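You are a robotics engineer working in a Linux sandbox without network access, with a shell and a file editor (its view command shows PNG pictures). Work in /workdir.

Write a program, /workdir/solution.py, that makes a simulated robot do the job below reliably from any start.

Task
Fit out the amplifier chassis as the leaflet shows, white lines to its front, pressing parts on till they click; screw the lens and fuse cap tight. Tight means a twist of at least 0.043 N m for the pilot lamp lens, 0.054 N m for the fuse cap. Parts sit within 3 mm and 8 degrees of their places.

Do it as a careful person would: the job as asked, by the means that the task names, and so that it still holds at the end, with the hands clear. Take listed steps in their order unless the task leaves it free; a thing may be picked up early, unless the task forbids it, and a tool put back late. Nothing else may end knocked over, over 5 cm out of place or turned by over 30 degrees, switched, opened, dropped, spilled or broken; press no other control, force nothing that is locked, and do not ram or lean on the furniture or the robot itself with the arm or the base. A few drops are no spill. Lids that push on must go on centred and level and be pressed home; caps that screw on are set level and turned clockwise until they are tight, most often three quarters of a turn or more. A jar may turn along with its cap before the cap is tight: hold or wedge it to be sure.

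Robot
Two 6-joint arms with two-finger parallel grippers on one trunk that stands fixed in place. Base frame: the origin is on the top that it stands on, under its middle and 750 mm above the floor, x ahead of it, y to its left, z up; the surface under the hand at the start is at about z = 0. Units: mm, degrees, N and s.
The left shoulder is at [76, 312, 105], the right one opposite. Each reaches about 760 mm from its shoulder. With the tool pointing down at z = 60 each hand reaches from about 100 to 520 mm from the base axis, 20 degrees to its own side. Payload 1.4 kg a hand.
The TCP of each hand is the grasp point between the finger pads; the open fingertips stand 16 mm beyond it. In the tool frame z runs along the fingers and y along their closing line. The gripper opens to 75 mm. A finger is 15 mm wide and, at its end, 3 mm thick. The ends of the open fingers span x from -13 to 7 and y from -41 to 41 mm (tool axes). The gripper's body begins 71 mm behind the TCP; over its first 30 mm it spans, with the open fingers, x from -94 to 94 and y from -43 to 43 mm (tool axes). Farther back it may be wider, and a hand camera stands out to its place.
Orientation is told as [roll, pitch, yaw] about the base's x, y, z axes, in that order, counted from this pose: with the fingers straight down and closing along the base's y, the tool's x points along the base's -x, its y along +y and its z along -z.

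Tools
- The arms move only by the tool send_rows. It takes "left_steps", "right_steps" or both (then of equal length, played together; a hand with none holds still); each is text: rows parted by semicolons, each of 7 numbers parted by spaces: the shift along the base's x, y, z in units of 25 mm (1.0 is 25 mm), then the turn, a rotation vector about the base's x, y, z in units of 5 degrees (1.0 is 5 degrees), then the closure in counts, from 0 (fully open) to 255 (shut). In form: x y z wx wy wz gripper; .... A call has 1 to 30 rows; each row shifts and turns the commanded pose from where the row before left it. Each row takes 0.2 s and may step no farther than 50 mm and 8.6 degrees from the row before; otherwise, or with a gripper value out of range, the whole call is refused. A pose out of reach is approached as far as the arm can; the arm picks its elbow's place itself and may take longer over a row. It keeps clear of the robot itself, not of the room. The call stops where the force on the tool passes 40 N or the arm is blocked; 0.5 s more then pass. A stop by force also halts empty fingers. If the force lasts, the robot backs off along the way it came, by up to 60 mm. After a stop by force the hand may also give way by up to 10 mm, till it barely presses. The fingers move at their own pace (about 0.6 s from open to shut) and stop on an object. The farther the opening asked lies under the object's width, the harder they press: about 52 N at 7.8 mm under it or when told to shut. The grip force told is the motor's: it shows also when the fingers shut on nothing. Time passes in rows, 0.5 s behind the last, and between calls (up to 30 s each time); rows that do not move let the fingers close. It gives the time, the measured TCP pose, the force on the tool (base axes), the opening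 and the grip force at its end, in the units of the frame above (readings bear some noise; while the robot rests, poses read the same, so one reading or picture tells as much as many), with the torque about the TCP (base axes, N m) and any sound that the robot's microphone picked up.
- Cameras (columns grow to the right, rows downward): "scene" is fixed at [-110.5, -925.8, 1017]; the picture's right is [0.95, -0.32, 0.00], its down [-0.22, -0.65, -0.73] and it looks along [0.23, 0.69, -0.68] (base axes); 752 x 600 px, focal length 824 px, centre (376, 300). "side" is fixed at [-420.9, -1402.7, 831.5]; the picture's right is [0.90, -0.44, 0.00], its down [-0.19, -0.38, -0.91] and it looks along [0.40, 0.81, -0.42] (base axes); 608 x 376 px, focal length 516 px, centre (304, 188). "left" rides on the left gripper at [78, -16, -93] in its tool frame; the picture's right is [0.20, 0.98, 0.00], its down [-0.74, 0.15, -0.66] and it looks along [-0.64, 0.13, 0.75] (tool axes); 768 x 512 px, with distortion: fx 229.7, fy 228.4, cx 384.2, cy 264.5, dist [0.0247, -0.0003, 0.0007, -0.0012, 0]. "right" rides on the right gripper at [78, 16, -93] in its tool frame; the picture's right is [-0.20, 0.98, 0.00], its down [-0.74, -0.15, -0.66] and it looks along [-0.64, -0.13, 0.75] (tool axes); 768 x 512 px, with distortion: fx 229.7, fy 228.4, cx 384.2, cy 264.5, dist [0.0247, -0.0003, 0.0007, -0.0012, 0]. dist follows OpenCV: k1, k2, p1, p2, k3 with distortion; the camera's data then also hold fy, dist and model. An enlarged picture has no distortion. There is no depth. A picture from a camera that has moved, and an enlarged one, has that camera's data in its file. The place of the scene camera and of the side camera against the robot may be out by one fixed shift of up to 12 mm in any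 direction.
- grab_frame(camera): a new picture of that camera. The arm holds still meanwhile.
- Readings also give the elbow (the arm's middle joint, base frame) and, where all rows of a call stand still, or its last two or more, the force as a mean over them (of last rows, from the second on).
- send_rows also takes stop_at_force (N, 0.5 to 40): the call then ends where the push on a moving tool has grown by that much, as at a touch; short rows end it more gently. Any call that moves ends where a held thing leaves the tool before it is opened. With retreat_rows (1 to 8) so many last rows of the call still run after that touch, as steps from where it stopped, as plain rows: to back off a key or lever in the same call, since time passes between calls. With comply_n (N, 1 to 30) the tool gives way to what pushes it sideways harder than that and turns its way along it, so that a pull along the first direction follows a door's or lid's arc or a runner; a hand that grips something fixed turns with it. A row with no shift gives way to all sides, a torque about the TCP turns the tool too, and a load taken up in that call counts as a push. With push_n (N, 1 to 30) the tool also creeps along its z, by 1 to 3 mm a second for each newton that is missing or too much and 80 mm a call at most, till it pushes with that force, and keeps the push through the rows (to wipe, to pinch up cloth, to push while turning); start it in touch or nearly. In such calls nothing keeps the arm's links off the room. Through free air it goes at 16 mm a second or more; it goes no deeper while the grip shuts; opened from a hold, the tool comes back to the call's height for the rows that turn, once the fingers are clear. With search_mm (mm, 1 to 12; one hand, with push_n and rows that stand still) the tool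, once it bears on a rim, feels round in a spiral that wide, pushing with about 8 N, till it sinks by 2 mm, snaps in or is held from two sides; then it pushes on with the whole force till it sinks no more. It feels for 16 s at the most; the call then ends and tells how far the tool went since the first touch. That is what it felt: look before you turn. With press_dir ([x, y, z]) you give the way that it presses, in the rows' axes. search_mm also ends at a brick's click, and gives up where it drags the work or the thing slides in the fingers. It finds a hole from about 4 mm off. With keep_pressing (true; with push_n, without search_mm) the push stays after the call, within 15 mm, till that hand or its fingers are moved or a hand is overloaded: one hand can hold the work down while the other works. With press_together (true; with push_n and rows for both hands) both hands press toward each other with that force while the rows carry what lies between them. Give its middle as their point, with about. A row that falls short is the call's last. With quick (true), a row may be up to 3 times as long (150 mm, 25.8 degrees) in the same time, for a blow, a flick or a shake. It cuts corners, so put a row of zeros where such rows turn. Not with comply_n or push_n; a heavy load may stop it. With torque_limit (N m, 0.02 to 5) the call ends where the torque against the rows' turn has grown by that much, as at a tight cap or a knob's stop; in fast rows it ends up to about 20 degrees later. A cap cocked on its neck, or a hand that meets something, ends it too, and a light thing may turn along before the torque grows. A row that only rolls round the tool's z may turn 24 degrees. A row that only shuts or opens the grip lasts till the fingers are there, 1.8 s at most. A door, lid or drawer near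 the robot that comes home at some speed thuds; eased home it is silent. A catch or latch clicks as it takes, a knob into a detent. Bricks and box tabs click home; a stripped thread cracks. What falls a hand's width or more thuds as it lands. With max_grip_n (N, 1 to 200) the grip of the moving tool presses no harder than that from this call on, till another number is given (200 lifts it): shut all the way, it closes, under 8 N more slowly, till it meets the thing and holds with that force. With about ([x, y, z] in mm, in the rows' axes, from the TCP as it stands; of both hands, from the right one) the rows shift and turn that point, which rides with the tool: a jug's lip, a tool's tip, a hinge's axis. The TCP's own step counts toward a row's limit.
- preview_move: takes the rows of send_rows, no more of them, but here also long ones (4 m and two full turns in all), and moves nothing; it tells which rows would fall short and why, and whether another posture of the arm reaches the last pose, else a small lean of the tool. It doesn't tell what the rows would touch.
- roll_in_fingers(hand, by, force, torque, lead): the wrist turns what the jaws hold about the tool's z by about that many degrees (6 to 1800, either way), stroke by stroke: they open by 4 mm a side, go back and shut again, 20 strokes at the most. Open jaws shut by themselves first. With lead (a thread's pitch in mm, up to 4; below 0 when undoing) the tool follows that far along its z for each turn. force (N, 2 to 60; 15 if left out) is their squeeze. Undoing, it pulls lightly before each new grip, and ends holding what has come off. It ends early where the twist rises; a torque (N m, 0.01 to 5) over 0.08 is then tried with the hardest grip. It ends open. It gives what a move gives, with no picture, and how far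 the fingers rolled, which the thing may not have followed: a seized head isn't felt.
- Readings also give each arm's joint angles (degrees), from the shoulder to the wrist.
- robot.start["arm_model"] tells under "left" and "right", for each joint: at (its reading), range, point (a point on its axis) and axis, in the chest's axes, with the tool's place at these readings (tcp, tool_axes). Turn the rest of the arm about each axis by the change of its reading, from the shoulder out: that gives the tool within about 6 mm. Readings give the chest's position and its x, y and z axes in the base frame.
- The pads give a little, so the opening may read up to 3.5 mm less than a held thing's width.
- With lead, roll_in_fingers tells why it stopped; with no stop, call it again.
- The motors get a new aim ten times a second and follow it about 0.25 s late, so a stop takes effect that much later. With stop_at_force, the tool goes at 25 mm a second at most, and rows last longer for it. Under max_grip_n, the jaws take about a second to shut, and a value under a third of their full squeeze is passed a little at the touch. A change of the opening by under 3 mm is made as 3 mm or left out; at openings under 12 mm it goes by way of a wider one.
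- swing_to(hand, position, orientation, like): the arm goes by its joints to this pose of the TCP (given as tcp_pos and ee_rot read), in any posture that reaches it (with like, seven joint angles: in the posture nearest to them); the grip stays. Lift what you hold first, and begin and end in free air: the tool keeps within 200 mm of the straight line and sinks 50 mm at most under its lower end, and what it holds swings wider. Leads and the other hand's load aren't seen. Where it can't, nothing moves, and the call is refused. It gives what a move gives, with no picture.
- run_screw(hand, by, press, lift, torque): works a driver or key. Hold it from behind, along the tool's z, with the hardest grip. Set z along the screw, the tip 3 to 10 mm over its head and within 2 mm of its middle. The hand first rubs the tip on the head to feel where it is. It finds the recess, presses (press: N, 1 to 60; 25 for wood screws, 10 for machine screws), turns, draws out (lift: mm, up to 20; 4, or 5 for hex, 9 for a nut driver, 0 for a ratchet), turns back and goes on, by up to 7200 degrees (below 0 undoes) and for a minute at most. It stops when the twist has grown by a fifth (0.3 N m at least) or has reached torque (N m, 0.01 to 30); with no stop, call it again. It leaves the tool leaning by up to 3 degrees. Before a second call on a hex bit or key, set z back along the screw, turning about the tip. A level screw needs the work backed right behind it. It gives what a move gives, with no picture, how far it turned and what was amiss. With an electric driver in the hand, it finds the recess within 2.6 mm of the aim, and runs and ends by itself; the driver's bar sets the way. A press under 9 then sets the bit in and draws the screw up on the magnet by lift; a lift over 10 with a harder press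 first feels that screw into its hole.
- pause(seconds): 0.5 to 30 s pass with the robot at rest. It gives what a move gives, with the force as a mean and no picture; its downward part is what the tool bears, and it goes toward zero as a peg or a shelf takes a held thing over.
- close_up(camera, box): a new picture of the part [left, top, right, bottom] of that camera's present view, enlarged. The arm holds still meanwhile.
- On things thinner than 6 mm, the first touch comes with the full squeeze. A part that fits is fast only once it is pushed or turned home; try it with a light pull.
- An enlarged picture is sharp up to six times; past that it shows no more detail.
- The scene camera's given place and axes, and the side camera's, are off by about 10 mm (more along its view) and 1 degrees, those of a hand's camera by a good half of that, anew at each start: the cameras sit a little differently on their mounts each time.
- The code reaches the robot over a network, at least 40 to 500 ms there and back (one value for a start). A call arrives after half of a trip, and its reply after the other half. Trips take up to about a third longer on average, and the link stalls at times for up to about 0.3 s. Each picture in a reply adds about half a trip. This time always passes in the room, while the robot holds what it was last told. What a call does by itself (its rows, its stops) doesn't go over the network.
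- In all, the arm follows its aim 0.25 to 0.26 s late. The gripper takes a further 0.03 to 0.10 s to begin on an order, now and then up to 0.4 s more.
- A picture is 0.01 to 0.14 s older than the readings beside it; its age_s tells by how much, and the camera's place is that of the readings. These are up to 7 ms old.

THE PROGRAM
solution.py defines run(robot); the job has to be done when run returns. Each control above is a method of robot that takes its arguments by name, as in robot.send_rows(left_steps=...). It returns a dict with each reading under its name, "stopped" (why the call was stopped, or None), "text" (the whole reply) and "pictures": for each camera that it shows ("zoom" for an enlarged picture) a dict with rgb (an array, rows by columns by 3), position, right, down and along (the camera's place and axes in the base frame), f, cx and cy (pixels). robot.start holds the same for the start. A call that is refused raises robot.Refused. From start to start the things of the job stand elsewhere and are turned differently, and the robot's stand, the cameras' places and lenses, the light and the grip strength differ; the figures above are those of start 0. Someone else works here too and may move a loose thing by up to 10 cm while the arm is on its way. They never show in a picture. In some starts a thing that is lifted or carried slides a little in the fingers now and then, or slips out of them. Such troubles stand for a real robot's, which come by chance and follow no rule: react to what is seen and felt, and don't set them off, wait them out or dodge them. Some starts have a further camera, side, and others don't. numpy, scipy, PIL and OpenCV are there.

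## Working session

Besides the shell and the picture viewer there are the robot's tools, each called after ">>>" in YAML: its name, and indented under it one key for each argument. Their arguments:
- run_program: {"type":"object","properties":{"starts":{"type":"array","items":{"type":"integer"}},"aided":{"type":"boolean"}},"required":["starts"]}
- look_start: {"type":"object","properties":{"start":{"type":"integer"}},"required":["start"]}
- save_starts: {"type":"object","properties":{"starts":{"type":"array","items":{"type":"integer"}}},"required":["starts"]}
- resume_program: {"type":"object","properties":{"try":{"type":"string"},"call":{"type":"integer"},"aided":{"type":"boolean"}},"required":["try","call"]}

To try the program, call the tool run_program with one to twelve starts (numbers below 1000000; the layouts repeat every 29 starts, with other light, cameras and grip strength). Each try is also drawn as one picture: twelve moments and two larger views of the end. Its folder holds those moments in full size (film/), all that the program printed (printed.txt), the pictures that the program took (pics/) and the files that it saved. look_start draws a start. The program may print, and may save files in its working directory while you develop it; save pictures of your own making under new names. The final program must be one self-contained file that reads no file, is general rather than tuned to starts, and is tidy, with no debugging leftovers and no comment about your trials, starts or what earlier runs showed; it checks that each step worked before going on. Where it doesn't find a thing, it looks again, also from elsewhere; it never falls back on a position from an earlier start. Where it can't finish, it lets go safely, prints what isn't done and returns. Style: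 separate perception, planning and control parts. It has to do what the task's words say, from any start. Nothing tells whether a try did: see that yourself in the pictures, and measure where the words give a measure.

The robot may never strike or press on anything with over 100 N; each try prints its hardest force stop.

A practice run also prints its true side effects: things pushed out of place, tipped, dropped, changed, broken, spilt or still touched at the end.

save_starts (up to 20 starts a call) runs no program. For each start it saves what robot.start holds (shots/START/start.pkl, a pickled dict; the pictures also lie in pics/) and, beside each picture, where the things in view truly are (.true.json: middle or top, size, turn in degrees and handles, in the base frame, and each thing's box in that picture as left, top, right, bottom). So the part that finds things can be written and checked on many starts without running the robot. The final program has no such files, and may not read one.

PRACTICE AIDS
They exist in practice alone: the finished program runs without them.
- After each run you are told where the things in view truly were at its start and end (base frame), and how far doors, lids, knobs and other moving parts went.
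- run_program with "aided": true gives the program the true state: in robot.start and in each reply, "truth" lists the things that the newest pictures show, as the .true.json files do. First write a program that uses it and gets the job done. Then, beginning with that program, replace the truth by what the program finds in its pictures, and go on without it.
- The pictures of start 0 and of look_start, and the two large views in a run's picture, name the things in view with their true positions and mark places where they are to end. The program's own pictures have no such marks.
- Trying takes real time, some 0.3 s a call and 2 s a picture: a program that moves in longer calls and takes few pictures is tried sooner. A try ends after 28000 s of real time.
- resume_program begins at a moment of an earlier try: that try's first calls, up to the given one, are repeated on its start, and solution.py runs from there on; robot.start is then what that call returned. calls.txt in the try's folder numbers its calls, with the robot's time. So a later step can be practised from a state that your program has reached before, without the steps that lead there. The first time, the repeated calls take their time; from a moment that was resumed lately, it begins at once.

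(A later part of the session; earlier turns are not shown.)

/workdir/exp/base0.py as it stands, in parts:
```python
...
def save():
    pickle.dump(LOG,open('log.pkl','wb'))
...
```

```bash
cd /workdir; sed -n '1,12p;34,43p;107,132p;172,219p;320,436p' src/g_moves.py
```

```text
# ======================================================================================
# Planning: the next move for a part. It goes to its seat if one hold suits both ends. Else it
# is stood upright where a hand can take it from above, or first laid down where that can be done.
# All costs are in the same units, of which one more move costs MOVE.
# ======================================================================================

MOVE = 12.0
ROLL = 9.0  # how far a part may roll when it is laid down
PROMISING = 10.0  # the cost up to which a nudge is better than a cramped grip
SPINS = np.arange(0, 360, 15)
def on_fingertips(lean, facing, place):
    """Poses of the tool, leaning about x and y and facing round z, with the lowest point of its closed fingertips at a place."""
    tools = np.tile(np.eye(4), (len(place), 1, 1))
    turns = Rotation.from_rotvec(lean @ [EX, EY], degrees=True) * Rotation.from_rotvec(np.outer(facing, EZ), degrees=True)
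    tools[:, :3, :3] = turns.as_matrix() @ TOOL_DOWN
    tips = np.array([(x, y, 16.0) for x in (-8, 7) for y in (-3, 3)]) @ tools[:, :3, :3].transpose(0, 2, 1)
    low = np.exp(-2 * (tips[..., 2:] - tips[..., 2:].min(1, keepdims=True)))
    tools[:, :3, 3] = place - (tips * low).sum(1) / low.sum(1)
    return tools

class Planner:
    """Plans for one part and its seat. rooms holds what each arm has to keep clear of.

    whim spreads the costs at random, so that a move that has failed need not be chosen again."""

    def __init__(self, rooms, ground, part, seat, whim, spare=12.0):
        self.rooms, self.ground, self.part, self.seat, self.kind = rooms, ground, part, seat, part.kind
        self.spare, self.whim = spare, whim
        self.holds, self.takes = Holds(part.kind, usual_grips(part.kind)), {}
        straight = np.flatnonzero(self.holds.leans <= (0 if seat.lead else 12 if seat.pressed else 25 if part.tilt < 30 else 66))
        self.fits = {arm: self._fits(arm, straight) for arm in rooms}
        self.least_fit = min(fit.min(initial=3 * MOVE) for _, fit in self.fits.values())

    def room_for_hand(self, arm, tools, width):
        """For poses of the open hand: how far the joints keep from their limits, and the hand from the room."""
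        joints, room = arm.model.rough_joints(tools), self.rooms[arm]
        margin = arm.kinematics.margin(joints)
        groups = hand_groups(round(width + self.spare * (width > 0)), round(width - 1), arm.kinematics.sign_of_side)
        clear = np.full(margin.shape, -99.0)
        clear[margin > 0] = room.least_distance(tools[margin > 0], groups, 6.0)
        T, points = tools[clear > -3], arm.kinematics.wrist_points(joints[clear > -3])
        wrist = room.distances((points @ T[:, :3, :3].transpose(0, 2, 1) + T[:, None, :3, 3]).reshape(-1, 3)).min(1).reshape(-1, 4)
        clear[clear > -3] = np.minimum(clear[clear > -3], wrist.min(1) - LINK_RADIUS - 6)
        return margin, clear

    @staticmethod
    def _misgivings(self, arm, tools):
        """The cost of poses that are like those in which an arm has failed to get the part."""
        costs = np.zeros(tools.shape[:-2])
        for T in [T for name, T in self.part.failures if name == arm.name]:
            apart = np.linalg.norm(tools[..., :3, 3] - T[:3, 3], axis=-1) / 30
            turned_away = np.linalg.norm(tools[..., :3, :3] - T[:3, :3], axis=(-2, -1))
            costs += 5 * np.exp(-apart ** 2 - turned_away ** 2)
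        return costs

    def _takes(self, arm):
        """The costs of all holds on the part where it is."""
        if arm not in self.takes:
            table = self._table(arm, self.part.T, np.arange(len(self.holds.costs))) + self.holds.costs[:, None]
            self.takes[arm] = table + self._misgivings(arm, self.part.T @ TURNS @ self.holds.grips[:, None])
        return self.takes[arm]

    def take_only_by(self, offers):
        """Lets the part be taken by these (arm, grip, cost) alone."""
        first = len(self.holds.grips)
        self.holds = Holds(self.kind, np.array([*self.holds.grips] + [grip for _, grip, _ in offers]))
        self.takes = {arm: np.full((len(self.holds.grips), len(SPINS)), np.inf) for arm in self.rooms}
        for row, (arm, _, cost) in enumerate(offers, first):
            self.takes[arm][row, 0] = cost
        return self

    def reach_in(self, endwise):
        """For a part that none of the usual holds can get at: seeks the clearest grips between and beside them,
        or those from end to end."""
        length = self.kind.length
        grips_for, width, heights = (end_grips_at, length, [length / 2] * 2) if endwise else (grips_at, 2 * self.kind.radius, (2, length - 2))
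        low, high = vec(-180, -135, heights[0], 8, -4), vec(180, 135, heights[1], 13, 4)
        offers = []
        for arm in self.rooms if width + self.spare <= OPEN else ():
            guesses = RANDOM.uniform(low, high, (1500 if endwise else 12000, 5))
            for step in range(7):
                grips = grips_for(*guesses.T)
                tools = self.part.T @ grips
                margin, clear = self.room_for_hand(arm, tools, width)
                back = np.minimum(*self.room_for_hand(arm, tools @ pose(p=-30 * EZ), width)) if step else margin
                costs = -3 * np.minimum(np.minimum(clear, margin - 6), back - 3) + self._misgivings(arm, tools)
                costs += Holds(self.kind, grips).costs if step else 0
                best = np.argsort(costs)[:40 if step else 150]
                found = [(arm, grips[i], costs[i] + 18) for i in best[:6] if clear[i] > -0.5 and min(margin[i], back[i]) > 0]
                spread = RANDOM.normal(size=(500, 5)) * (8, 8, 4, 1.5, 1.5) * 0.7 ** step
                guesses = np.concatenate([guesses[best], np.clip(guesses[RANDOM.choice(best, 500)] + spread, low, high)])
            offers += found
        return self.take_only_by(offers)

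    def _room_to_grip(self, T):
        """How well the open hand keeps clear in the clearest few of the usual holds on the part at a pose."""
        tools = T @ TURNS @ self.holds.grips[:, None]
        found = [self.room_for_hand(arm, tools, 2 * self.kind.radius) for arm in self.rooms]
        return np.sort([np.minimum(margin - 8, clear) for margin, clear in found], None)[-12:].mean()

    def _way_to_room(self, way):
        """How far the lying part had best go along a way, and a cost, which is under zero if a hand can get at it there."""
        part, room = self.part, next(iter(self.rooms.values()))
        beside = np.array([s.T[2, 3] + s.half[2] for s in room.solids]) > part.middle[2] - self.kind.radius / 2
        balls, shifts, options = part.balls(), (0, 5, 10, 17, 25, 35, 46), [(np.inf, 0)]
        gaps = [(room.distances(balls[:, :3] + far * way)[:, beside] - balls[:, 3:]).min(0) for far in shifts]
        for far, gap in zip(shifts[1:], gaps[1:]):
            if np.any(gap < np.minimum(gaps[0], 0) - 1.5) or options[-1][0] < -9:
                break
            fall = max(self.ground.gap(self.kind, part.middle[None] + far * way, part.axis[None])[0], 0)
            again = any(norm(part.middle + far * way - start) < 6 for start, _ in part.nudges)
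            options.append((far / 8 + 15 * again - 5 * min(self._room_to_grip(shifted(part.T, far * way - fall * EZ)), 3.5), far))
        return min(options)

    def _strokes(self, way, far):
        """Strokes along a way, over the lying part or from behind it.

        For each: where it starts, how far it bears down, how far it is to go in touch with the part,
        how much of that the part follows, and a cost."""
        part, length = self.part, self.kind.length
        lengthwise, low = abs(way @ part.axis) > 0.7, -0.4 * self.kind.radius * EZ
        if lengthwise:
            yield part.middle - (length / 2 + 10) * way + low, 0.0, far + 2, 1.0, 2.0
        for share in (0.08, 0.3, 0.55, 0.8, 0.9):
            at, radius, aside = part.at(share * length), float(self.kind.girth(share * length)), abs(share - 0.55)
            if radius > 0.7 * self.kind.radius and lengthwise:
                yield at + radius * EZ, 4.5, far + 8, 0.75, 5 + 12 * aside
            elif radius > 0.7 * self.kind.radius:
                yield at + radius * EZ, 4.5, min(2 * far, 1.2 * radius + 4) + 8, 0.4, 12 * aside
            if not lengthwise:
                yield at - (radius + 10) * way + low, 0.0, far + 2, 1 - aside, 3 + 12 * aside

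    def _try_strokes(self, arm, tools, reaches, way, bear):
        """For strokes from these poses: their strain, by how much they lack room, and how far they go in touch."""
        def ahead(far):
            poses = tools.copy()
            poses[:, :3, 3] += np.outer(far, way)
            return poses

        body, fingers = Room(self.part.solids()), hand_groups(0, 0, arm.kinematics.sign_of_side)
        stations = (tools @ pose(p=-38 * EZ), tools, ahead(reaches / 2), ahead(reaches))
        margin, clear = np.min([self.room_for_hand(arm, poses, 0) for poses in stations], 0)
        apart = body.least_distance(tools, fingers, 25.0)
        strain, spare = self._strain_of(arm, tools, margin, np.maximum(clear, 1.5)), np.minimum(margin - 5, clear + 0.5)
        if bear:
            return strain, np.maximum(-np.minimum(spare, apart + 5), 0), reaches
        sunk = -body.least_distance(ahead(apart + 5), fingers, 25.0)
        lack = np.maximum(-np.min([spare, apart - 1.5, sunk - 3.3], 0), 0)
        return strain + 0.1 * np.maximum(7 - apart, 0), lack, reaches - apart - 5 + sunk

    def _nudge(self, arm, way, start, bear, wanted, follows):
        """The best way for an arm to make a stroke, or as much of it as there is room for.

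        A guess holds the tool's lean and heading, where the stroke starts and how far along the way it ends."""
        scatter = vec(12, 12, 20, *[4 * (bear == 0)] * 3, wanted / 2)
        guesses = RANDOM.uniform(vec(-50, -50, -180, *start, 0), vec(50, 50, 180, *start, 12), (1000, 7))
        for step in range(25):
            tools, offsets = on_fingertips(guesses[:, :2], guesses[:, 2], guesses[:, 3:6]), guesses[:, 3:6] - start
            reaches = guesses[:, 6] - offsets @ way
            strain, lack, touch = self._try_strokes(arm, tools, reaches, way, bear)
            costs = 1.5 * strain + 20 * np.abs(1 - touch / wanted) + 0.02 * np.sum(np.cross(offsets, way) ** 2, 1)
            costs += self._misgivings(arm, tools) + self.whim * RANDOM.random(len(tools))
            best = np.argsort(costs + (3 + 4 * lack) * lack + 2 * np.clip(8 - touch, 0, None))[:30]
            found = [i for i in best if lack[i] < 0.3 and follows * touch[i] > 4]
            if lack.min() > max(8 - step, 1) or found and costs[found[0]] < 3 + step / 2:
                break
            jolts = RANDOM.normal(size=(400, 7)) * scatter * RANDOM.uniform(0.05, 1, (400, 1)) * (RANDOM.random((400, 7)) < 0.6)
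            guesses = np.concatenate([guesses[best], guesses[RANDOM.choice(best, 400)] + jolts])
        if not found:
            return Move(np.inf)
        i, down, end = found[0], -bear * EZ, (reaches[found[0]] + 3) * way
        stroke = [3 * EZ, down, down, down, end + down, end + down, end + 10 * EZ] if bear else [0 * EZ, end, end, end, 0 * EZ]
        return Move(costs[i], arm, self.part, inv(self.part.T) @ tools[i], place=shifted(self.part.T, follows * touch[i] * way), stroke=stroke)

    def _frees(self, move):
        """Whether a hand can at least just get at the part where a move leaves it."""
        planner = Planner(self.rooms, self.ground, Part(self.kind, move.place), self.seat, 0.0).reach_in(False)
        return any(np.isfinite(table).any() for table in planner.takes.values())

    def _nudges(self, limit):
        """For each way that a lying part may go, the best stroke of the closed fingertips, if it costs less than a limit."""
        part = self.part
        for angle in (90, -90, 0, 180) if part.tilt > 70 and len(part.nudges) < 7 else ():
            way, best = level(heading(part.axis) + angle), Move(limit)
            future, far = self._way_to_room(way)
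            future += sum(6 + 8 * (way @ blocked > 0.8) for blocked in part.blocked_ways)
            for (*stroke, cost), arm in itertools.product(sorted(self._strokes(way, far), key=lambda s: s[-1]), self.rooms):
                if future + cost + 3 < best.cost:
                    move = self._nudge(arm, way, *stroke)
                    move.cost += future + cost
                    best = cheapest([best, move])
            if best.arm:
                yield best

    def nudged_free(self):
        """The best nudge toward where a hand can well get at the part."""
        return cheapest(self._nudges(PROMISING))

    def nudged_anyhow(self):
        """The best nudge that is left, if may be to where a hand can just get at the part."""
        moves = list(self._nudges(np.inf))
        return cheapest([move for move in moves if self._frees(move)] or moves)


def next_move(planners, steps=(Planner.to_seat, Planner.upright, Planner.laid_down)):
    """The best move of the first sort that any of these planners finds."""
    for step in steps:
        move = cheapest(step(planner) for planner in planners)
        if np.isfinite(move.cost):
            return move
    return None
```

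```bash
cd /workdir; for d in runs/0{29,30,31,32,33,34}_start*; do s=${d##*start}; if [ $((s%29)) = 23 ]; then echo "== $d"; grep -i "power" $d/log.txt | head -22 | cut -c1-210; fi; done; python3 dev/pl.py 035 400 m 167 176 181 184 187 191
```

```text
== runs/029_start197
  43    70 SURVEY left [0.1 0.1 0.8 1.8 0.8 0.5] leaflet [155.5 38.9 -7.8] missing {'power tube': 1} cpu 24 mem 322 real 168
  43    70      power tub [-40.3 348.8 24.4] t92.8 l-42? | err [-0.3 -0.2 -0.6] t93 sc265
  80   127  SEARCH power tube [32.5 377.5 0. ]
 101   151  searched True ['power tub [206.6 501.4 16. ] t92.8 l63?']
 101   151 SEAT first power socket power tube cpu 40 mem 322 real 311
 104   157   again #23 cam0.4 True moved 0.8 like 0.87 power tub [-39.7 349.1 23.9] t92.8 l-42? | err [ 0.3 0.1 -1.1] t93
 112   169   inhand #24 cam0.4  by [-1.7 0.1 -0.2] like 0.95 power tub [-80. 370.8 40.4] t89.6 l29? | err [-1. -0.2 -1.6] t91
 121   181   again #25 cam0.6 True moved 2.4 like 0.76 power tub [-78. 371.8 24.5] t92.8 l32? | err [-0. 0.8 -0.5] t93
 129   195   inhand #26 cam0.4  by [-2.6 -0.1 -0.2] like 0.93 power tub [-96.9 370. 62.7] t0.4 l42? | err [ 0.1 0. -1.3] t1 dl-48
 138   208   again #27 cam0.3 True moved 2.1 like 0.80 power tub [-95.5 372.4 47.4] t0.0 l93? | err [-0.5 0.4 -0.6] t0 dl3
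 141   211   again #28 cam0.3 True moved 0.6 like 1.07 power tub [-95.5 371.8 47.6] t0.0 l89 | err [-0.5 -0.2 -0.4] t0 dl-1
 145   221   again #29 cam0.4 True moved 0.8 like 0.98 power tub [-94.8 372.2 47.4] t0.0 l89 | err [ 0.2 0.2 -0.6] t0 dl-1
 153   234   inhand #30 cam0.4  by [-0.9 3.1 0.2] like 0.68 power tub [ 50.6 144.2 121.5] t0.4 l-180 | err [-0.4 0.2 0.5] t0 dl-1
 165   248   inplace #31 cam0.2 True like 0.62 power tub [ 51. 140. 99.5] t0.0 l-180 | err [0. 0. 0.5] t0 dl-1
 165   248 SEAT second power socket power tube cpu 49 mem 322 real 527
 165   248  SEARCH power tube [206.6 501.4 16. ]
 168   256  searched True ['power tub [283.2 511.1 21.5] t104.7 l97?']
 168   256 PRINT power tube: no way is found to take a power tube
 170   260  SEARCH power tube [283.2 511.1 21.5]
 176   268  searched True ['power tub [222.7 518.6 15.8] t92.8 l-32?']
 176   268 PRINT power tube: no way is found to take a power tube
 178   272  SEARCH power tube [222.7 518.6 15.8]
== runs/030_start226
  46    73      power tub [-40.3 348.8 24.4] t92.8 l-42? | err [-0.3 -0.2 -0.6] t93 sc258
  46    73      power tub [165.7 441.4 17. ] t92.8 l57? | err [0.7 0.4 2. ] t93 sc225
  83   127 SEAT first power socket power tube cpu 44 mem 337 real 313
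  86   130   again #17 cam0.3 True moved 0.4 like 0.91 power tub [-40.1 348.7 24.1] t92.8 l-41? | err [-0.1 -0.3 -0.9] t93
  94   140   inhand #18 cam0.4  by [0.5 1.1 -0.5] like 1.00 power tub [-62.2 370.9 39.6] t92.6 l-117? | err [ 0.8 -0.1 -1.4] t93
 104   155   again #19 cam0.5 True moved 8.6 like 0.94 power tub [-62.4 376.6 24.7] t92.8 l-115? | err [-0.4 0.6 0.7] t93
 107   157   again #20 cam0.2 True moved 0.5 like 0.93 power tub [-62.3 376.5 24.2] t92.8 l-115? | err [-0.3 0.5 0.2] t93
 115   169   inhand #21 unplaced cam0.0  by [1.7 -0.3 -2.5] like 0.73 power tub [-92.1 368.2 61.6] t1.3 l161? | err [ 1.9 -0.8 -1.4] t1 dl-87
 124   183   again #22 cam0.1 True moved 2.2 like 0.93 power tub [-96.3 372.6 47.3] t0.0 l106? | err [ 0.7 0.6 -0.7] t0 dl-141
 127   186   again #23 cam0.4 True moved 0.7 like 1.03 power tub [-96.8 372.2 47.2] t0.0 l24? | err [ 0.2 0.2 -0.8] t0 dl137
 130   188   again #24 cam0.2 True moved 0.5 like 1.09 power tub [-96.8 372.4 47.6] t0.0 l1? | err [ 0.2 0.4 -0.4] t0 dl114
 133   190   again #25 cam0.2 True moved 0.4 like 1.10 power tub [-96.5 372.3 47.9] t0.0 l1? | err [ 0.5 0.3 -0.1] t0 dl114
 136   194   again #26 cam0.6 True moved 1.0 like 1.06 power tub [-96.7 372.9 47.1] t0.0 l-113 | err [ 0.3 0.9 -0.9] t0 dl0
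 139   196   again #27 cam0.4 True moved 0.6 like 0.86 power tub [-97.1 372.6 47.5] t0.0 l-113 | err [-0.1 0.6 -0.5] t0 dl0
 147   207   inhand #28 cam0.5  by [-0.1 -0.3 -0.5] like 0.68 power tub [ 51.2 142.4 120.7] t0.3 l180 | err [0.2 0.4 0.7] t0 dl1
 157   217   inplace #29 cam0.3 True like 0.56 power tub [ 51. 140. 99.3] t0.0 l-180 | err [0. 0. 0.3] t0 dl0
 157   217 SEAT second power socket power tube cpu 53 mem 337 real 526
 157   217  SEARCH power tube [165.7 441.4 17. ]
 163   232  searched True ['power tub [166. 441.2 16.3] t92.8 l57? | err [1. 0.2 1.3] t93']
 163   232 PRINT power tube: no way is found to take a power tube
 165   236  SEARCH power tube [166. 441.2 16.3]
 171   251  searched True ['power tub [166.1 441.6 16.3] t92.8 l56? | err [1.1 0.6 1.3] t93']
== runs/031_start255
  46    78      power tub [-40.3 348.7 24.6] t92.8 l-41? | err [-0.3 -0.3 -0.4] t93 sc248
  46    78      power tub [165.9 441.4 16.4] t92.8 l38? | err [0.9 0.4 1.4] t93 sc178
  83   134 SEAT first power socket power tube cpu 45 mem 338 real 340
  86   138   again #17 cam0.2 True moved 1.1 like 0.86 power tub [-39.3 348.6 24.3] t92.8 l-41? | err [ 0.7 -0.4 -0.7] t93
  94   148   inhand #18 cam0.3  by [-1.4 0.6 -0. ] like 0.98 power tub [-95.5 396.9 40.8] t92.4 l2? | err [-0.5 -0.1 -1.2] t93
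 103   159   again #19 cam0.2 True moved 8.4 like 0.72 power tub [-86.2 403.2 24.1] t92.8 l-0? | err [-0.2 1.2 0.1] t93
 106   162   again #20 unplaced cam0.0 True moved 0.9 like 0.61 power tub [-85.9 402.3 24.2] t92.8 l-0? | err [0.1 0.3 0.2] t93
 114   175   inhand #21 cam0.7  by [-2.4 -0.8 -1.6] like 0.98 power tub [-96.7 371.3 61.4] t0.9 l44? | err [0.3 0.3 0.4] t1 dl-13
 123   188   again #22 cam0.5 True moved 1.0 like 0.82 power tub [-95.3 369.6 47.4] t0.0 l98? | err [-0.3 -0.4 -0.6] t0 dl41
 126   191   again #23 cam0.2 True moved 0.6 like 1.07 power tub [-95. 369.2 47.8] t0.0 l56 | err [ 0. -0.8 -0.2] t0 dl-1
 129   194   again #24 cam0.3 True moved 0.8 like 0.80 power tub [-95.4 369.8 47.3] t0.0 l56 | err [-0.4 -0.2 -0.7] t0 dl-1
 138   210   inhand #25 cam0.4  by [-1. -0.8 0.2] like 0.63 power tub [ 50. 140.4 120.7] t1.4 l-180 | err [-0. -0.6 -0.3] t2 dl-2
 148   221   inplace #26 cam0.3 True like 0.53 power tub [ 51. 140. 99.3] t0.0 l-180 | err [0. 0. 0.3] t0 dl-1
 148   221 SEAT second power socket power tube cpu 55 mem 338 real 572
 152   260   again #27 unplaced cam0.0 True moved 1.3 like 0.45 power tub [165.5 440.3 15.9] t92.8 l38? | err [ 0.5 -0.7 0.9] t93
 161   273   again #28 cam0.1 True moved 1.1 like 0.51 power tub [166.8 435. 15.6] t92.8 l36? | err [ 0.8 -0. 0.6] t93
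 165   310   again #29 cam0.3 True moved 1.1 like 0.47 power tub [166.1 435.6 16.1] t92.8 l36? | err [0.1 0.6 1.1] t93
 172   323   again #30 cam0.0 True moved 0.9 like 0.46 power tub [165.1 444.9 15.9] t92.8 l36? | err [0.1 0.9 0.9] t93
 176   337   again #31 cam0.2 False moved 0.0 like 0.00 power tub [165.1 444.9 15.9] t92.8 l36? | err [0.1 0.9 0.9] t93
 176   337  SEARCH power tube [165.1 444.9 15.9]
 182   347  searched True ['power tub [166.1 445.7 16. ] t92.8 l36? | err [1.1 1.7 1. ] t93']
 185   356   again #34 cam0.7 False moved 0.0 like 0.00 power tub [166.1 445.7 16. ] t92.8 l36? | err [1.1 1.7 1. ] t93
== runs/033_start284
  46    66      power tub [-40.3 348.8 24.7] t92.8 l-42? | err [-0.3 -0.2 -0.3] t93 sc237
  46    66      power tub [165.7 441.5 16.4] t92.8 l39? | err [0.7 0.5 1.4] t93 sc154
  83   118 SEAT first power socket power tube cpu 39 mem 337 real 239
  86   123   again #17 cam0.2 True moved 0.7 like 0.82 power tub [-40.1 349.2 24.3] t92.8 l-41? | err [-0.1 0.2 -0.7] t93
  94   132   inhand #18 cam0.3  by [-0.3 0.2 -1.4] like 0.81 power tub [-94.3 400.8 39.7] t92.0 l1? | err [-0.3 -0.2 -2.3] t93
 103   142   again #19 cam0.3 True moved 1.1 like 0.72 power tub [-94.5 401.4 24.3] t92.8 l1? | err [0.5 1.4 0.3] t93
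 111   156   inhand #20 cam0.4  by [-1.3 0.9 -0.4] like 0.94 power tub [-97. 372.2 64.4] t0.9 l51? | err [1. 0.2 0.4] t1 dl-51
 120   170   again #21 cam0.3 True moved 2.5 like 0.78 power tub [-94.1 368.7 47.2] t0.0 l97? | err [-0.1 -0.3 -0.8] t0 dl-5
 123   172   again #22 cam0.1 True moved 0.8 like 1.05 power tub [-93.9 368.4 48. ] t0.0 l102 | err [ 0.1 -0.6 0. ] t0 dl-0
 127   182   again #23 cam0.3 True moved 0.9 like 0.90 power tub [-93.4 368.6 47.3] t0.0 l102 | err [ 0.6 -0.4 -0.7] t0 dl-0
 135   192   inhand #24 cam0.6  by [0. 0.1 -0. ] like 0.67 power tub [ 51.4 142.2 122.6] t0.8 l180 | err [0.4 0.2 0.6] t1 dl-0
 145   207   inplace #25 cam0.2 True like 0.58 power tub [ 51. 140. 99.3] t0.0 l180 | err [0. 0. 0.3] t0 dl-0
 145   207 SEAT second power socket power tube cpu 47 mem 337 real 457
 149   238   again #26 cam0.6 True moved 2.2 like 0.34 power tub [163.9 440.2 16.1] t92.8 l36? | err [-1.1 -0.8 1.1] t93
 152   266   again #27 cam0.3 True moved 1.8 like 0.38 power tub [165.6 440.6 15.8] t92.8 l39? | err [ 0.6 -0.4 0.8] t93
 156   299   again #28 cam0.6 False moved 0.0 like 0.26 power tub [165.6 440.6 15.8] t92.8 l39? | err [ 0.6 -0.4 0.8] t93
 156   299  SEARCH power tube [165.6 440.6 15.8]
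 164   317  searched True ['power tub [166.4 441.6 16. ] t92.8 l39? | err [1.4 0.6 1. ] t93']
 166   351 PRINT power tube: the left arm finds no clear path
 171   382   again #31 cam0.6 True moved 1.3 like 0.47 power tub [166.4 440.4 16. ] t92.8 l24? | err [ 1.4 -0.6 1. ] t93
 180   395   again #32 cam0.4 True moved 3.4 like 0.46 power tub [166.7 437.9 16.4] t92.8 l26? | err [0.7 0.9 1.4] t93
 183   428   again #33 cam0.5 True moved 1.2 like 0.41 power tub [165.9 437.9 15.5] t92.8 l26? | err [-0.1 0.9 0.5] t93
```

View /workdir/v/pl.png

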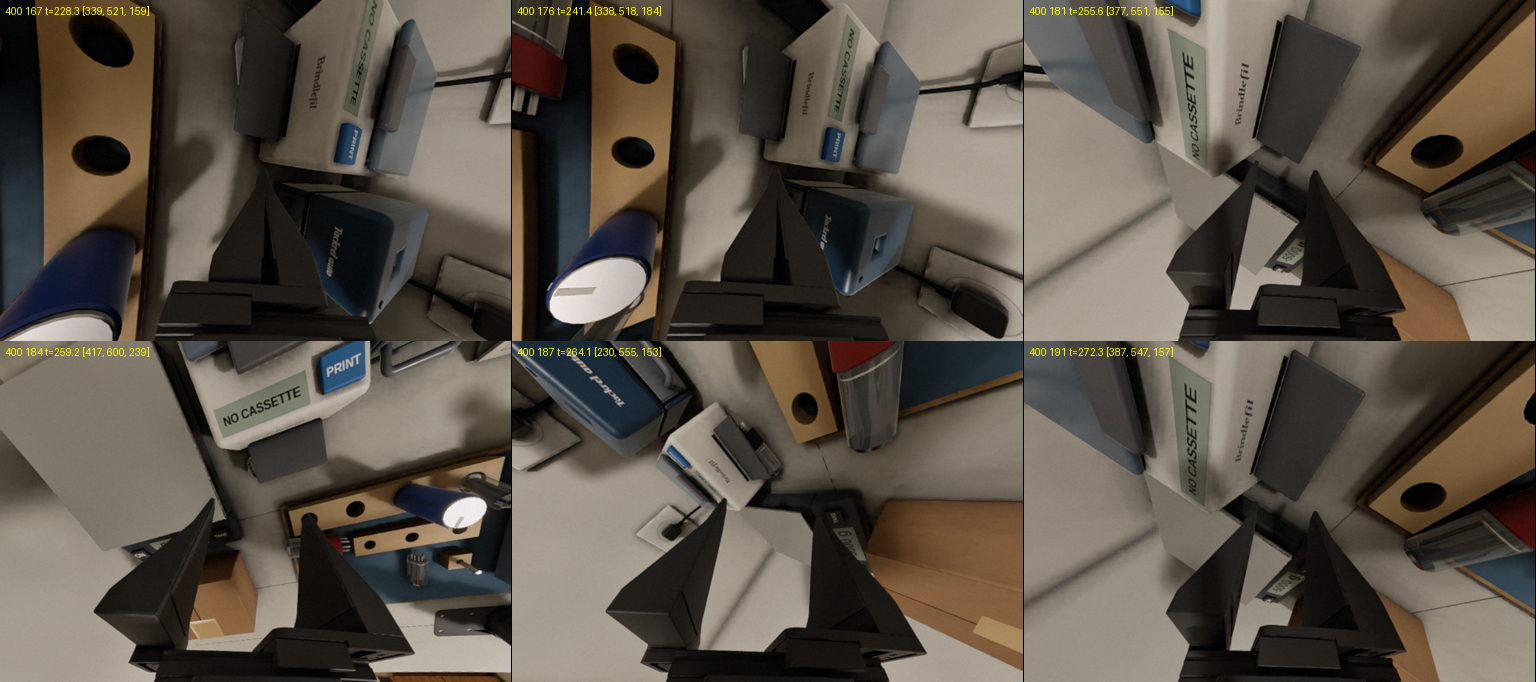

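```bash
cd /workdir
python3 dev/pl.py 039 431 250 560; python3 dev/pl.py 039 430 200 420; grep -h "inplace" runs/03[34]_start*/log.txt | grep -i "capac" | sed 's/.*like/like/' | cut -c1-120 | head -40
```

```text
122 122
190L@262(271,554,90) 199L@274(165,587,183) 208L@287(47,480,50) 219L@302(265,489,183) 228L@315(214,163,213) 240L@327(203,159,232) 243L@335(203,461,171) 252L@348(281,567,136) 261L@360(181,542,188) 272L@377(332,422,70) 283L@393(156,570,194) 286L@397(224,424,205) 289L@400(169,458,195) 298L@412(215,133,217) 312L@432(202,134,245) 316L@442(353,311,180) 326L@459(172,148,212) 344L@503(174,148,214) 360L@534(172,154,231) 363L@540(191,334,189) 371L@550(212,198,204) 381L@559(215,203,233)
122 122
155L@200(230,525,204) 164L@214(227,158,213) 181L@237(217,162,245) 185L@244(185,362,170) 193L@255(35,537,140) 203L@270(84,611,178) 213L@285(55,467,52) 223L@299(213,417,177) 226L@302(257,524,205) 230L@308(67,498,204) 233L@310(151,408,202) 236L@314(279,491,192) 240L@320(86,580,199) 243L@323(67,520,201) 246L@326(166,407,201) 249L@330(282,509,187) 252L@333(235,462,195) 261L@347(115,565,145) 271L@361(137,415,181) 279L@374(174,142,212) 298L@397(173,154,226) 301L@404(236,510,186)
like 0.79 capacitor [-5. -4. 94.7] t0.0 l179 | err [ 0. 0. -0.3] t1 dl-1
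like 0.53 capacitor [-5. -4. 94.7] t0.0 l177 | err [ 0. 1. -0.3] t2 dl-4
like 0.98 capacitor [-5. -4. 94.7] t0.0 l178 | err [ 0. 0. -0.3] t1 dl0
like 0.86 capacitor [-5. -4. 94.7] t0.0 l-180 | err [ 0. 0. -0.3] t1 dl1
like 0.76 capacitor [-5. -4. 94.7] t0.0 l180? | err [ 0. 0. -0.3] t1 dl-1
like 0.81 capacitor [-5. -4. 94.7] t0.0 l180 | err [ 0. 0. -0.3] t1 dl-1
like 0.93 capacitor [-5. -4. 94.7] t0.0 l180? | err [ 0. -1. -0.3] t1 dl-0
like 0.92 capacitor [-5. -4. 94.7] t0.0 l-179 | err [ 0. -1. -0.3] t1 dl1
like 0.83 capacitor [-5. -4. 94.7] t0.0 l180? | err [ 0. 0. -0.3] t0 dl2
like 1.10 capacitor [-5. -4. 94.7] t0.0 l178 | err [ 0. 0. -0.3] t0 dl0
like 0.95 capacitor [-5. -4. 94.7] t0.0 l179 | err [ 1. 0. -0.3] t1 dl-2
like 0.80 capacitor [-5. -4. 94.7] t0.0 l-180 | err [ 0. 0. -0.3] t0 dl0
like 0.82 capacitor [-5. -4. 94.7] t0.0 l177 | err [ 0. 0. -0.3] t1 dl-3
like 1.05 capacitor [-5. -4. 94.7] t0.0 l-180 | err [ 0. 0. -0.3] t1 dl-2
like 0.66 capacitor [-5. -4. 94.7] t0.0 l177 | err [ 1. 1. -0.3] t2 dl-4
like 0.73 capacitor [-5. -4. 94.7] t0.0 l180? | err [ 0. 0. -0.3] t1 dl-0
like 0.93 capacitor [-5. -4. 94.7] t0.0 l178 | err [ 0. 0. -0.3] t1 dl-2
like 0.96 capacitor [-5. -4. 94.7] t0.0 l179 | err [ 0. 0. -0.3] t1 dl-1
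like 0.79 capacitor [-5. -4. 94.7] t0.0 l178 | err [ 0. 0. -0.3] t1 dl-1
like 0.99 capacitor [-5. -4. 94.7] t0.0 l-180 | err [ 0. 0. -0.3] t1 dl-2
like 0.97 capacitor [-5. -4. 94.7] t0.0 l180 | err [ 0. 0. -0.3] t0 dl-0
like 0.87 capacitor [-5. -4. 94.7] t0.0 l180 | err [ 0. 1. -0.3] t1 dl-2
like 0.89 capacitor [-5. -4. 94.7] t0.0 l-180 | err [ 0. 0. -0.3] t1 dl-2
like 0.89 capacitor [-5. -4. 94.7] t0.0 l178 | err [ 0. 0. -0.3] t1 dl-3
like 0.92 capacitor [-5. -4. 94.7] t0.0 l-178 | err [ 0. 0. -0.3] t1 dl1
like 0.73 capacitor [-5. -4. 94.7] t0.0 l-177 | err [ 0. 0. -0.3] t1 dl4
like 0.88 capacitor [-5. -4. 94.7] t0.0 l179 | err [ 0. 0. -0.3] t0 dl-2
like 0.92 capacitor [-5. -4. 94.7] t0.0 l179 | err [ 0. 0. -0.3] t1 dl-3
```

```bash
cd /workdir; python3 dev/pl.py 039 431 z 283 286 289 298 312 316; cp v/pl.png v/pl1.png; python3 dev/pl.py 039 430 z 252 261 271 279 298 301; python3 - <<'EOF'
from PIL import Image
a,b=Image.open('/workdir/v/pl1.png'),Image.open('/workdir/v/pl.png')
M=Image.new('RGB',(1536,a.size[1]+b.size[1])); M.paste(a,(0,0)); M.paste(b,(0,a.size[1])); M.save('/workdir/v/pl.png')
EOF
```

```text
(no output)
```

View /workdir/v/pl.png

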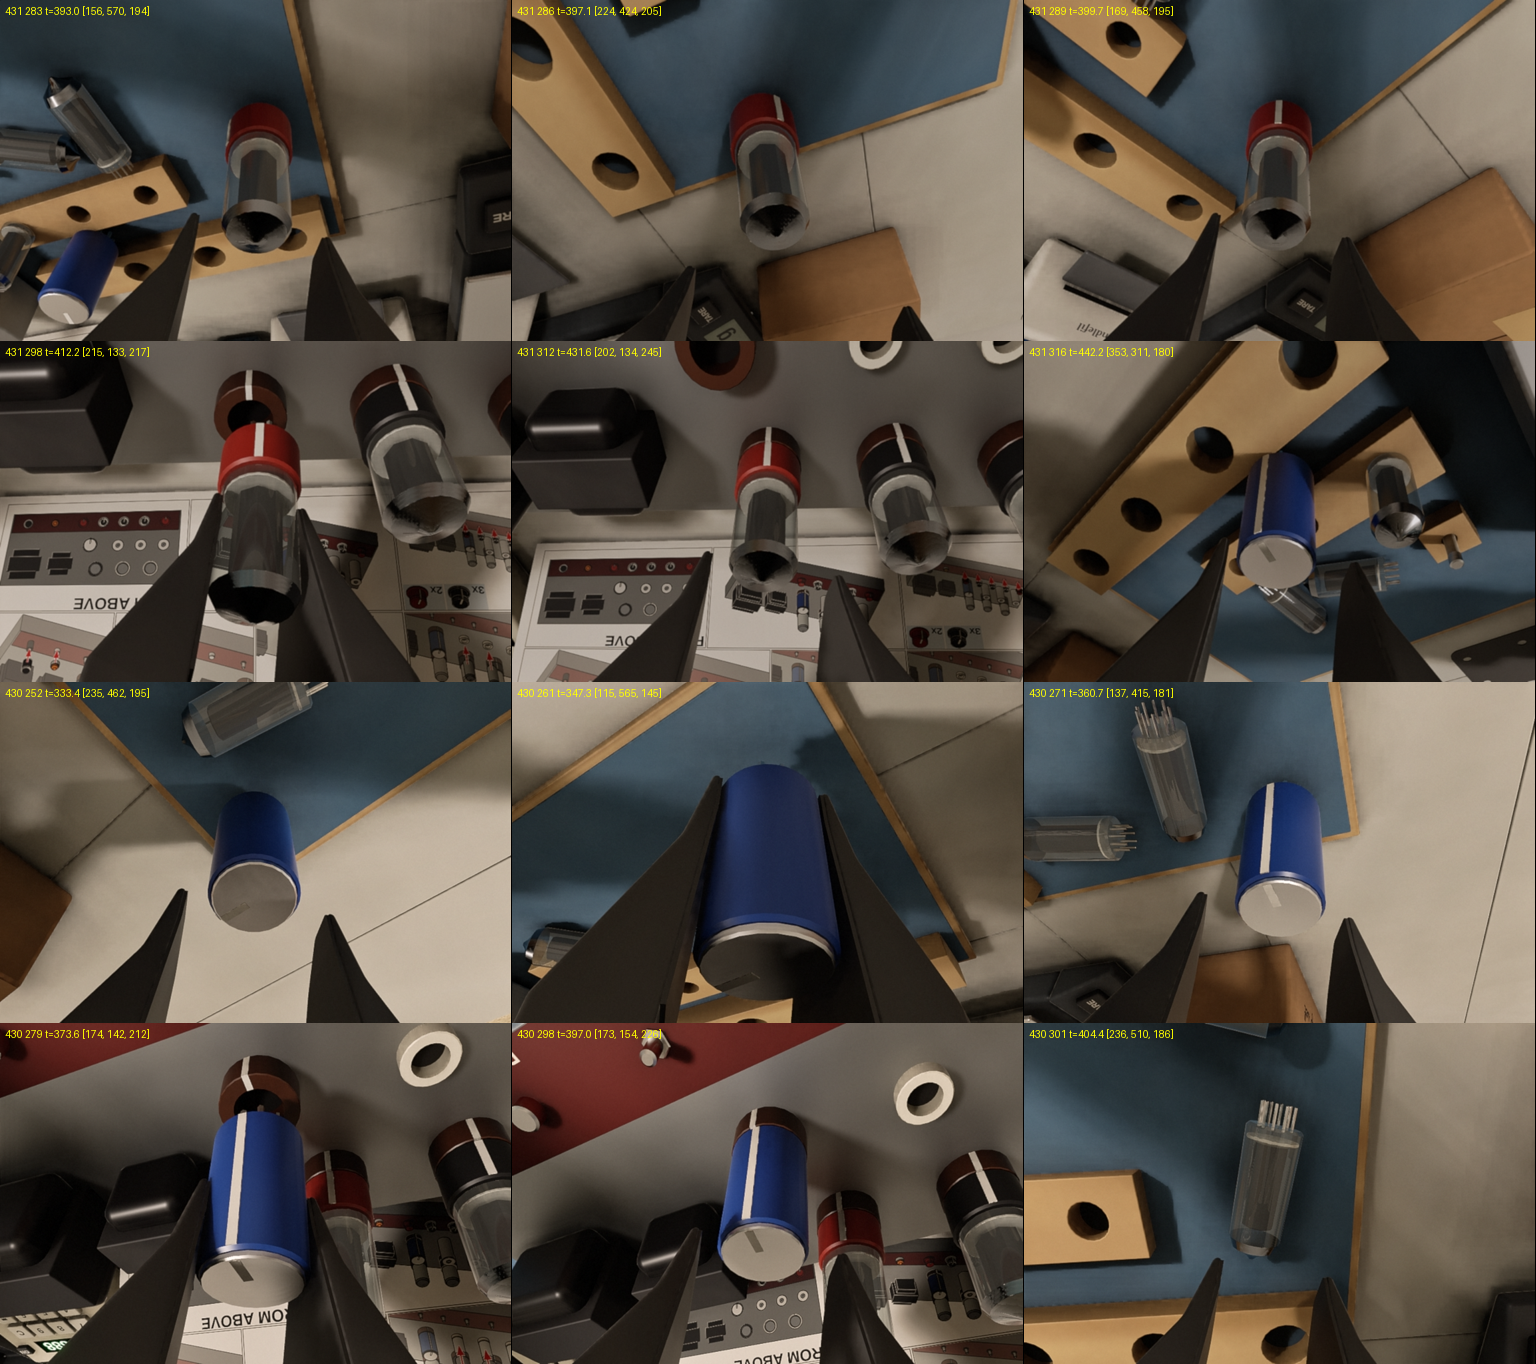

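```bash
cd /workdir; python3 dev/pl.py 039 431 z 326 344 360; awk '$2>455 && $2<536' runs/039_start431/calls.txt | awk '{printf "%s:%s:%s ", $1,$2,substr($4,1,1)}'; echo; sed -n '/^def find_line/,/^def [a-z_]*(/p;/^def find_in_hand/,/^def [a-z_]*(/p;/^def find_in_place/,/^def [a-z_]*(/p' src/e_find.py; grep -n "^def \|^class " src/e_find.py src/d_scan.py | cut -c1-140
```

```text
287:456.7:s 288:458.7:s 289:458.9:g 290:459.1:c 291:460.4:s 292:461.2:s 293:462.0:s 294:463.3:s 295:469.7:s 296:476.1:s 297:483.0:s 298:489.6:s 299:496.3:s 300:497.5:s 301:498.7:s 302:500.2:s 303:501.4:s 304:502.6:s 305:502.7:g 306:503.0:c 307:504.1:s 308:504.9:s 309:505.7:s 310:506.5:s 311:507.8:s 312:514.2:s 313:520.7:s 314:527.3:s 315:528.6:s 316:529.9:s 317:531.3:s 318:532.3:s 319:533.9:s 320:534.1:g 321:534.3:c 
def find_in_place(part, scans):
    """Whether the pictures show an upright part just where it is thought to be; looks for its white line there."""
    def score(shifts):
        return support_for(part.kind, part.middle + shifts, np.tile(EZ, (len(shifts), 1)), scans, 1)

    seen = Part(part.kind, shifted(part.T, best_guess(score, np.diag(vec(1.2, 1.2, 0.6)), 150, 3, 60)[0]))
    find_line(seen, scans)
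    if seen.line_seen:
        part.T[:3, :3], part.line_seen = seen.T[:3, :3], True
    return likeness(seen, scans) > EXPECTED


def is_in_stand(part):
def find_in_hand(part, tool, scan):
    """Brings a held part's pose up to date from a picture; gives whether it has clearly slid."""
    kind, R = part.kind, tool[:3, :3]
    to_middle = (part.middle - apply(tool, 6 * EZ)) @ part.axis
    pivot, leans = part.middle - to_middle * part.axis, np.array([cross(R[:, 1], part.axis), R[:, 1]])

    def fit(spread, sharpnesses):
        def poses(changes):
            axes = unit(part.axis + np.radians(changes[:, 3:]) @ leans)
            return pivot + changes[:, :3] @ R.T + to_middle * axes, axes

        def score(changes):
            return scan.evidence(kind, *poses(changes), sharpness)[0] - 2 * np.sum((changes / spread) ** 2, 1)

        start = np.zeros(5)
        for step, sharpness in enumerate(sharpnesses):
            start = start + best_guess(lambda c: score(start + c), np.diag(spread) * 0.5 ** step, 300, 4, 100)[0]
        (middle,), (axis,) = poses(start[None])
        return placed(kind, middle, axis, part.T[:3, 0], float(score(start[None])[0]))

    swing = 1.0 if kind.length > 35 else 0.1  # a picture does not tell how a short part leans
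    near = vec(1.2, 1.8, 0.9, 1.6 * swing, 0.6 * swing)
    kept = max(fit(near, (1, 2)), fit(near, (2, 2)), key=lambda option: option.score)
    moved = fit(vec(5, 1.8, 7, 3.5 * swing, 0.6 * swing), (0, 1, 2))
    slid = (moved.score - kept.score) * max(likeness(moved, [scan]), 0) > 0.33 * max(kept.score, 40)
    before, cannot_turn = part.T, part.line_seen and kind.pins[0] and not slid
    part.T = (moved if slid else kept).T
    find_line(part, [scan])
    if cannot_turn and part.line_seen and 5 < angle_between(before[:3, 0], part.T[:3, 0]) < 20:  # misled by a finger's edge
        part.T = before
    return slid


def line_evidence(part, scan, angles, shifts):
def find_line(part, scans):
    """Turns a part's x to its white line if the pictures show it, else to the side that they show least."""
    if not part.kind.line:
        return
    angles, shifts = np.arange(0, 360, 1.5), np.linspace(-2.2, 2.2, 23)
    total, weight = np.sum([line_evidence(part, scan, angles, shifts) for scan in scans], 0)
    strength = ndimage.gaussian_filter1d(total / (weight + 0.15), 1.5, axis=0, mode="wrap") - 0.025 * shifts ** 2
    sight = weight[:, weight.shape[1] // 2]
    if strength.max() > 0.36:
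        row, column = np.unravel_index(strength.argmax(), strength.shape)
        part.T, part.line_seen = part.T @ pose(rot(EZ * angles[row])), True
        if not part.kind.pins[0]:
            part.T = part.T @ pose(rot(EZ * bar_turn(part, scans, shifts[column])))
    elif sight[0] > 0.5 or not part.line_seen:
        likely = ndimage.gaussian_filter1d(np.exp(-6 * sight) * (2 + np.cos(np.radians(angles))), 20, mode="wrap")
        part.T, part.line_seen = part.T @ pose(rot(EZ * angles[likely.argmax()])), False
src/e_find.py:13:class Ground:
src/e_find.py:42:def hull_of(kind):
src/e_find.py:51:def support_for(kind, middles, axes, scans, sharpness):
src/e_find.py:57:def shading(part, scan):
src/e_find.py:66:def likeness(part, scans):
src/e_find.py:75:def echo(part, scans):
src/e_find.py:81:def refine(part, scans, ground, shift, lean, sharpnesses, draws=120):
src/e_find.py:99:def settled(part, scans, ground, shift, lean, sharpnesses, draws=120):
src/e_find.py:118:def rough_poses(kind, spots, ground):
src/e_find.py:130:def square(middle, half):
src/e_find.py:134:def candidates(kind, count, areas, scans, ground):
src/e_find.py:168:def overlap(a, b):
src/e_find.py:174:def find_parts(wanted, areas, scans, ground, known=()):
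src/e_find.py:197:def find_in_place(part, scans):
src/e_find.py:209:def is_in_stand(part):
src/e_find.py:213:def right_way_round(found, known, scan, ground):
src/e_find.py:222:def find_again(part, scan, ground, others):
src/e_find.py:245:def find_in_hand(part, tool, scan):
src/e_find.py:278:def line_evidence(part, scan, angles, shifts):
src/e_find.py:297:def bar_turn(part, scans, shift):
src/e_find.py:309:def find_line(part, scans):
src/d_scan.py:22:class Probes:
src/d_scan.py:89:def thin_edges(view):
src/d_scan.py:103:class Scan:
```

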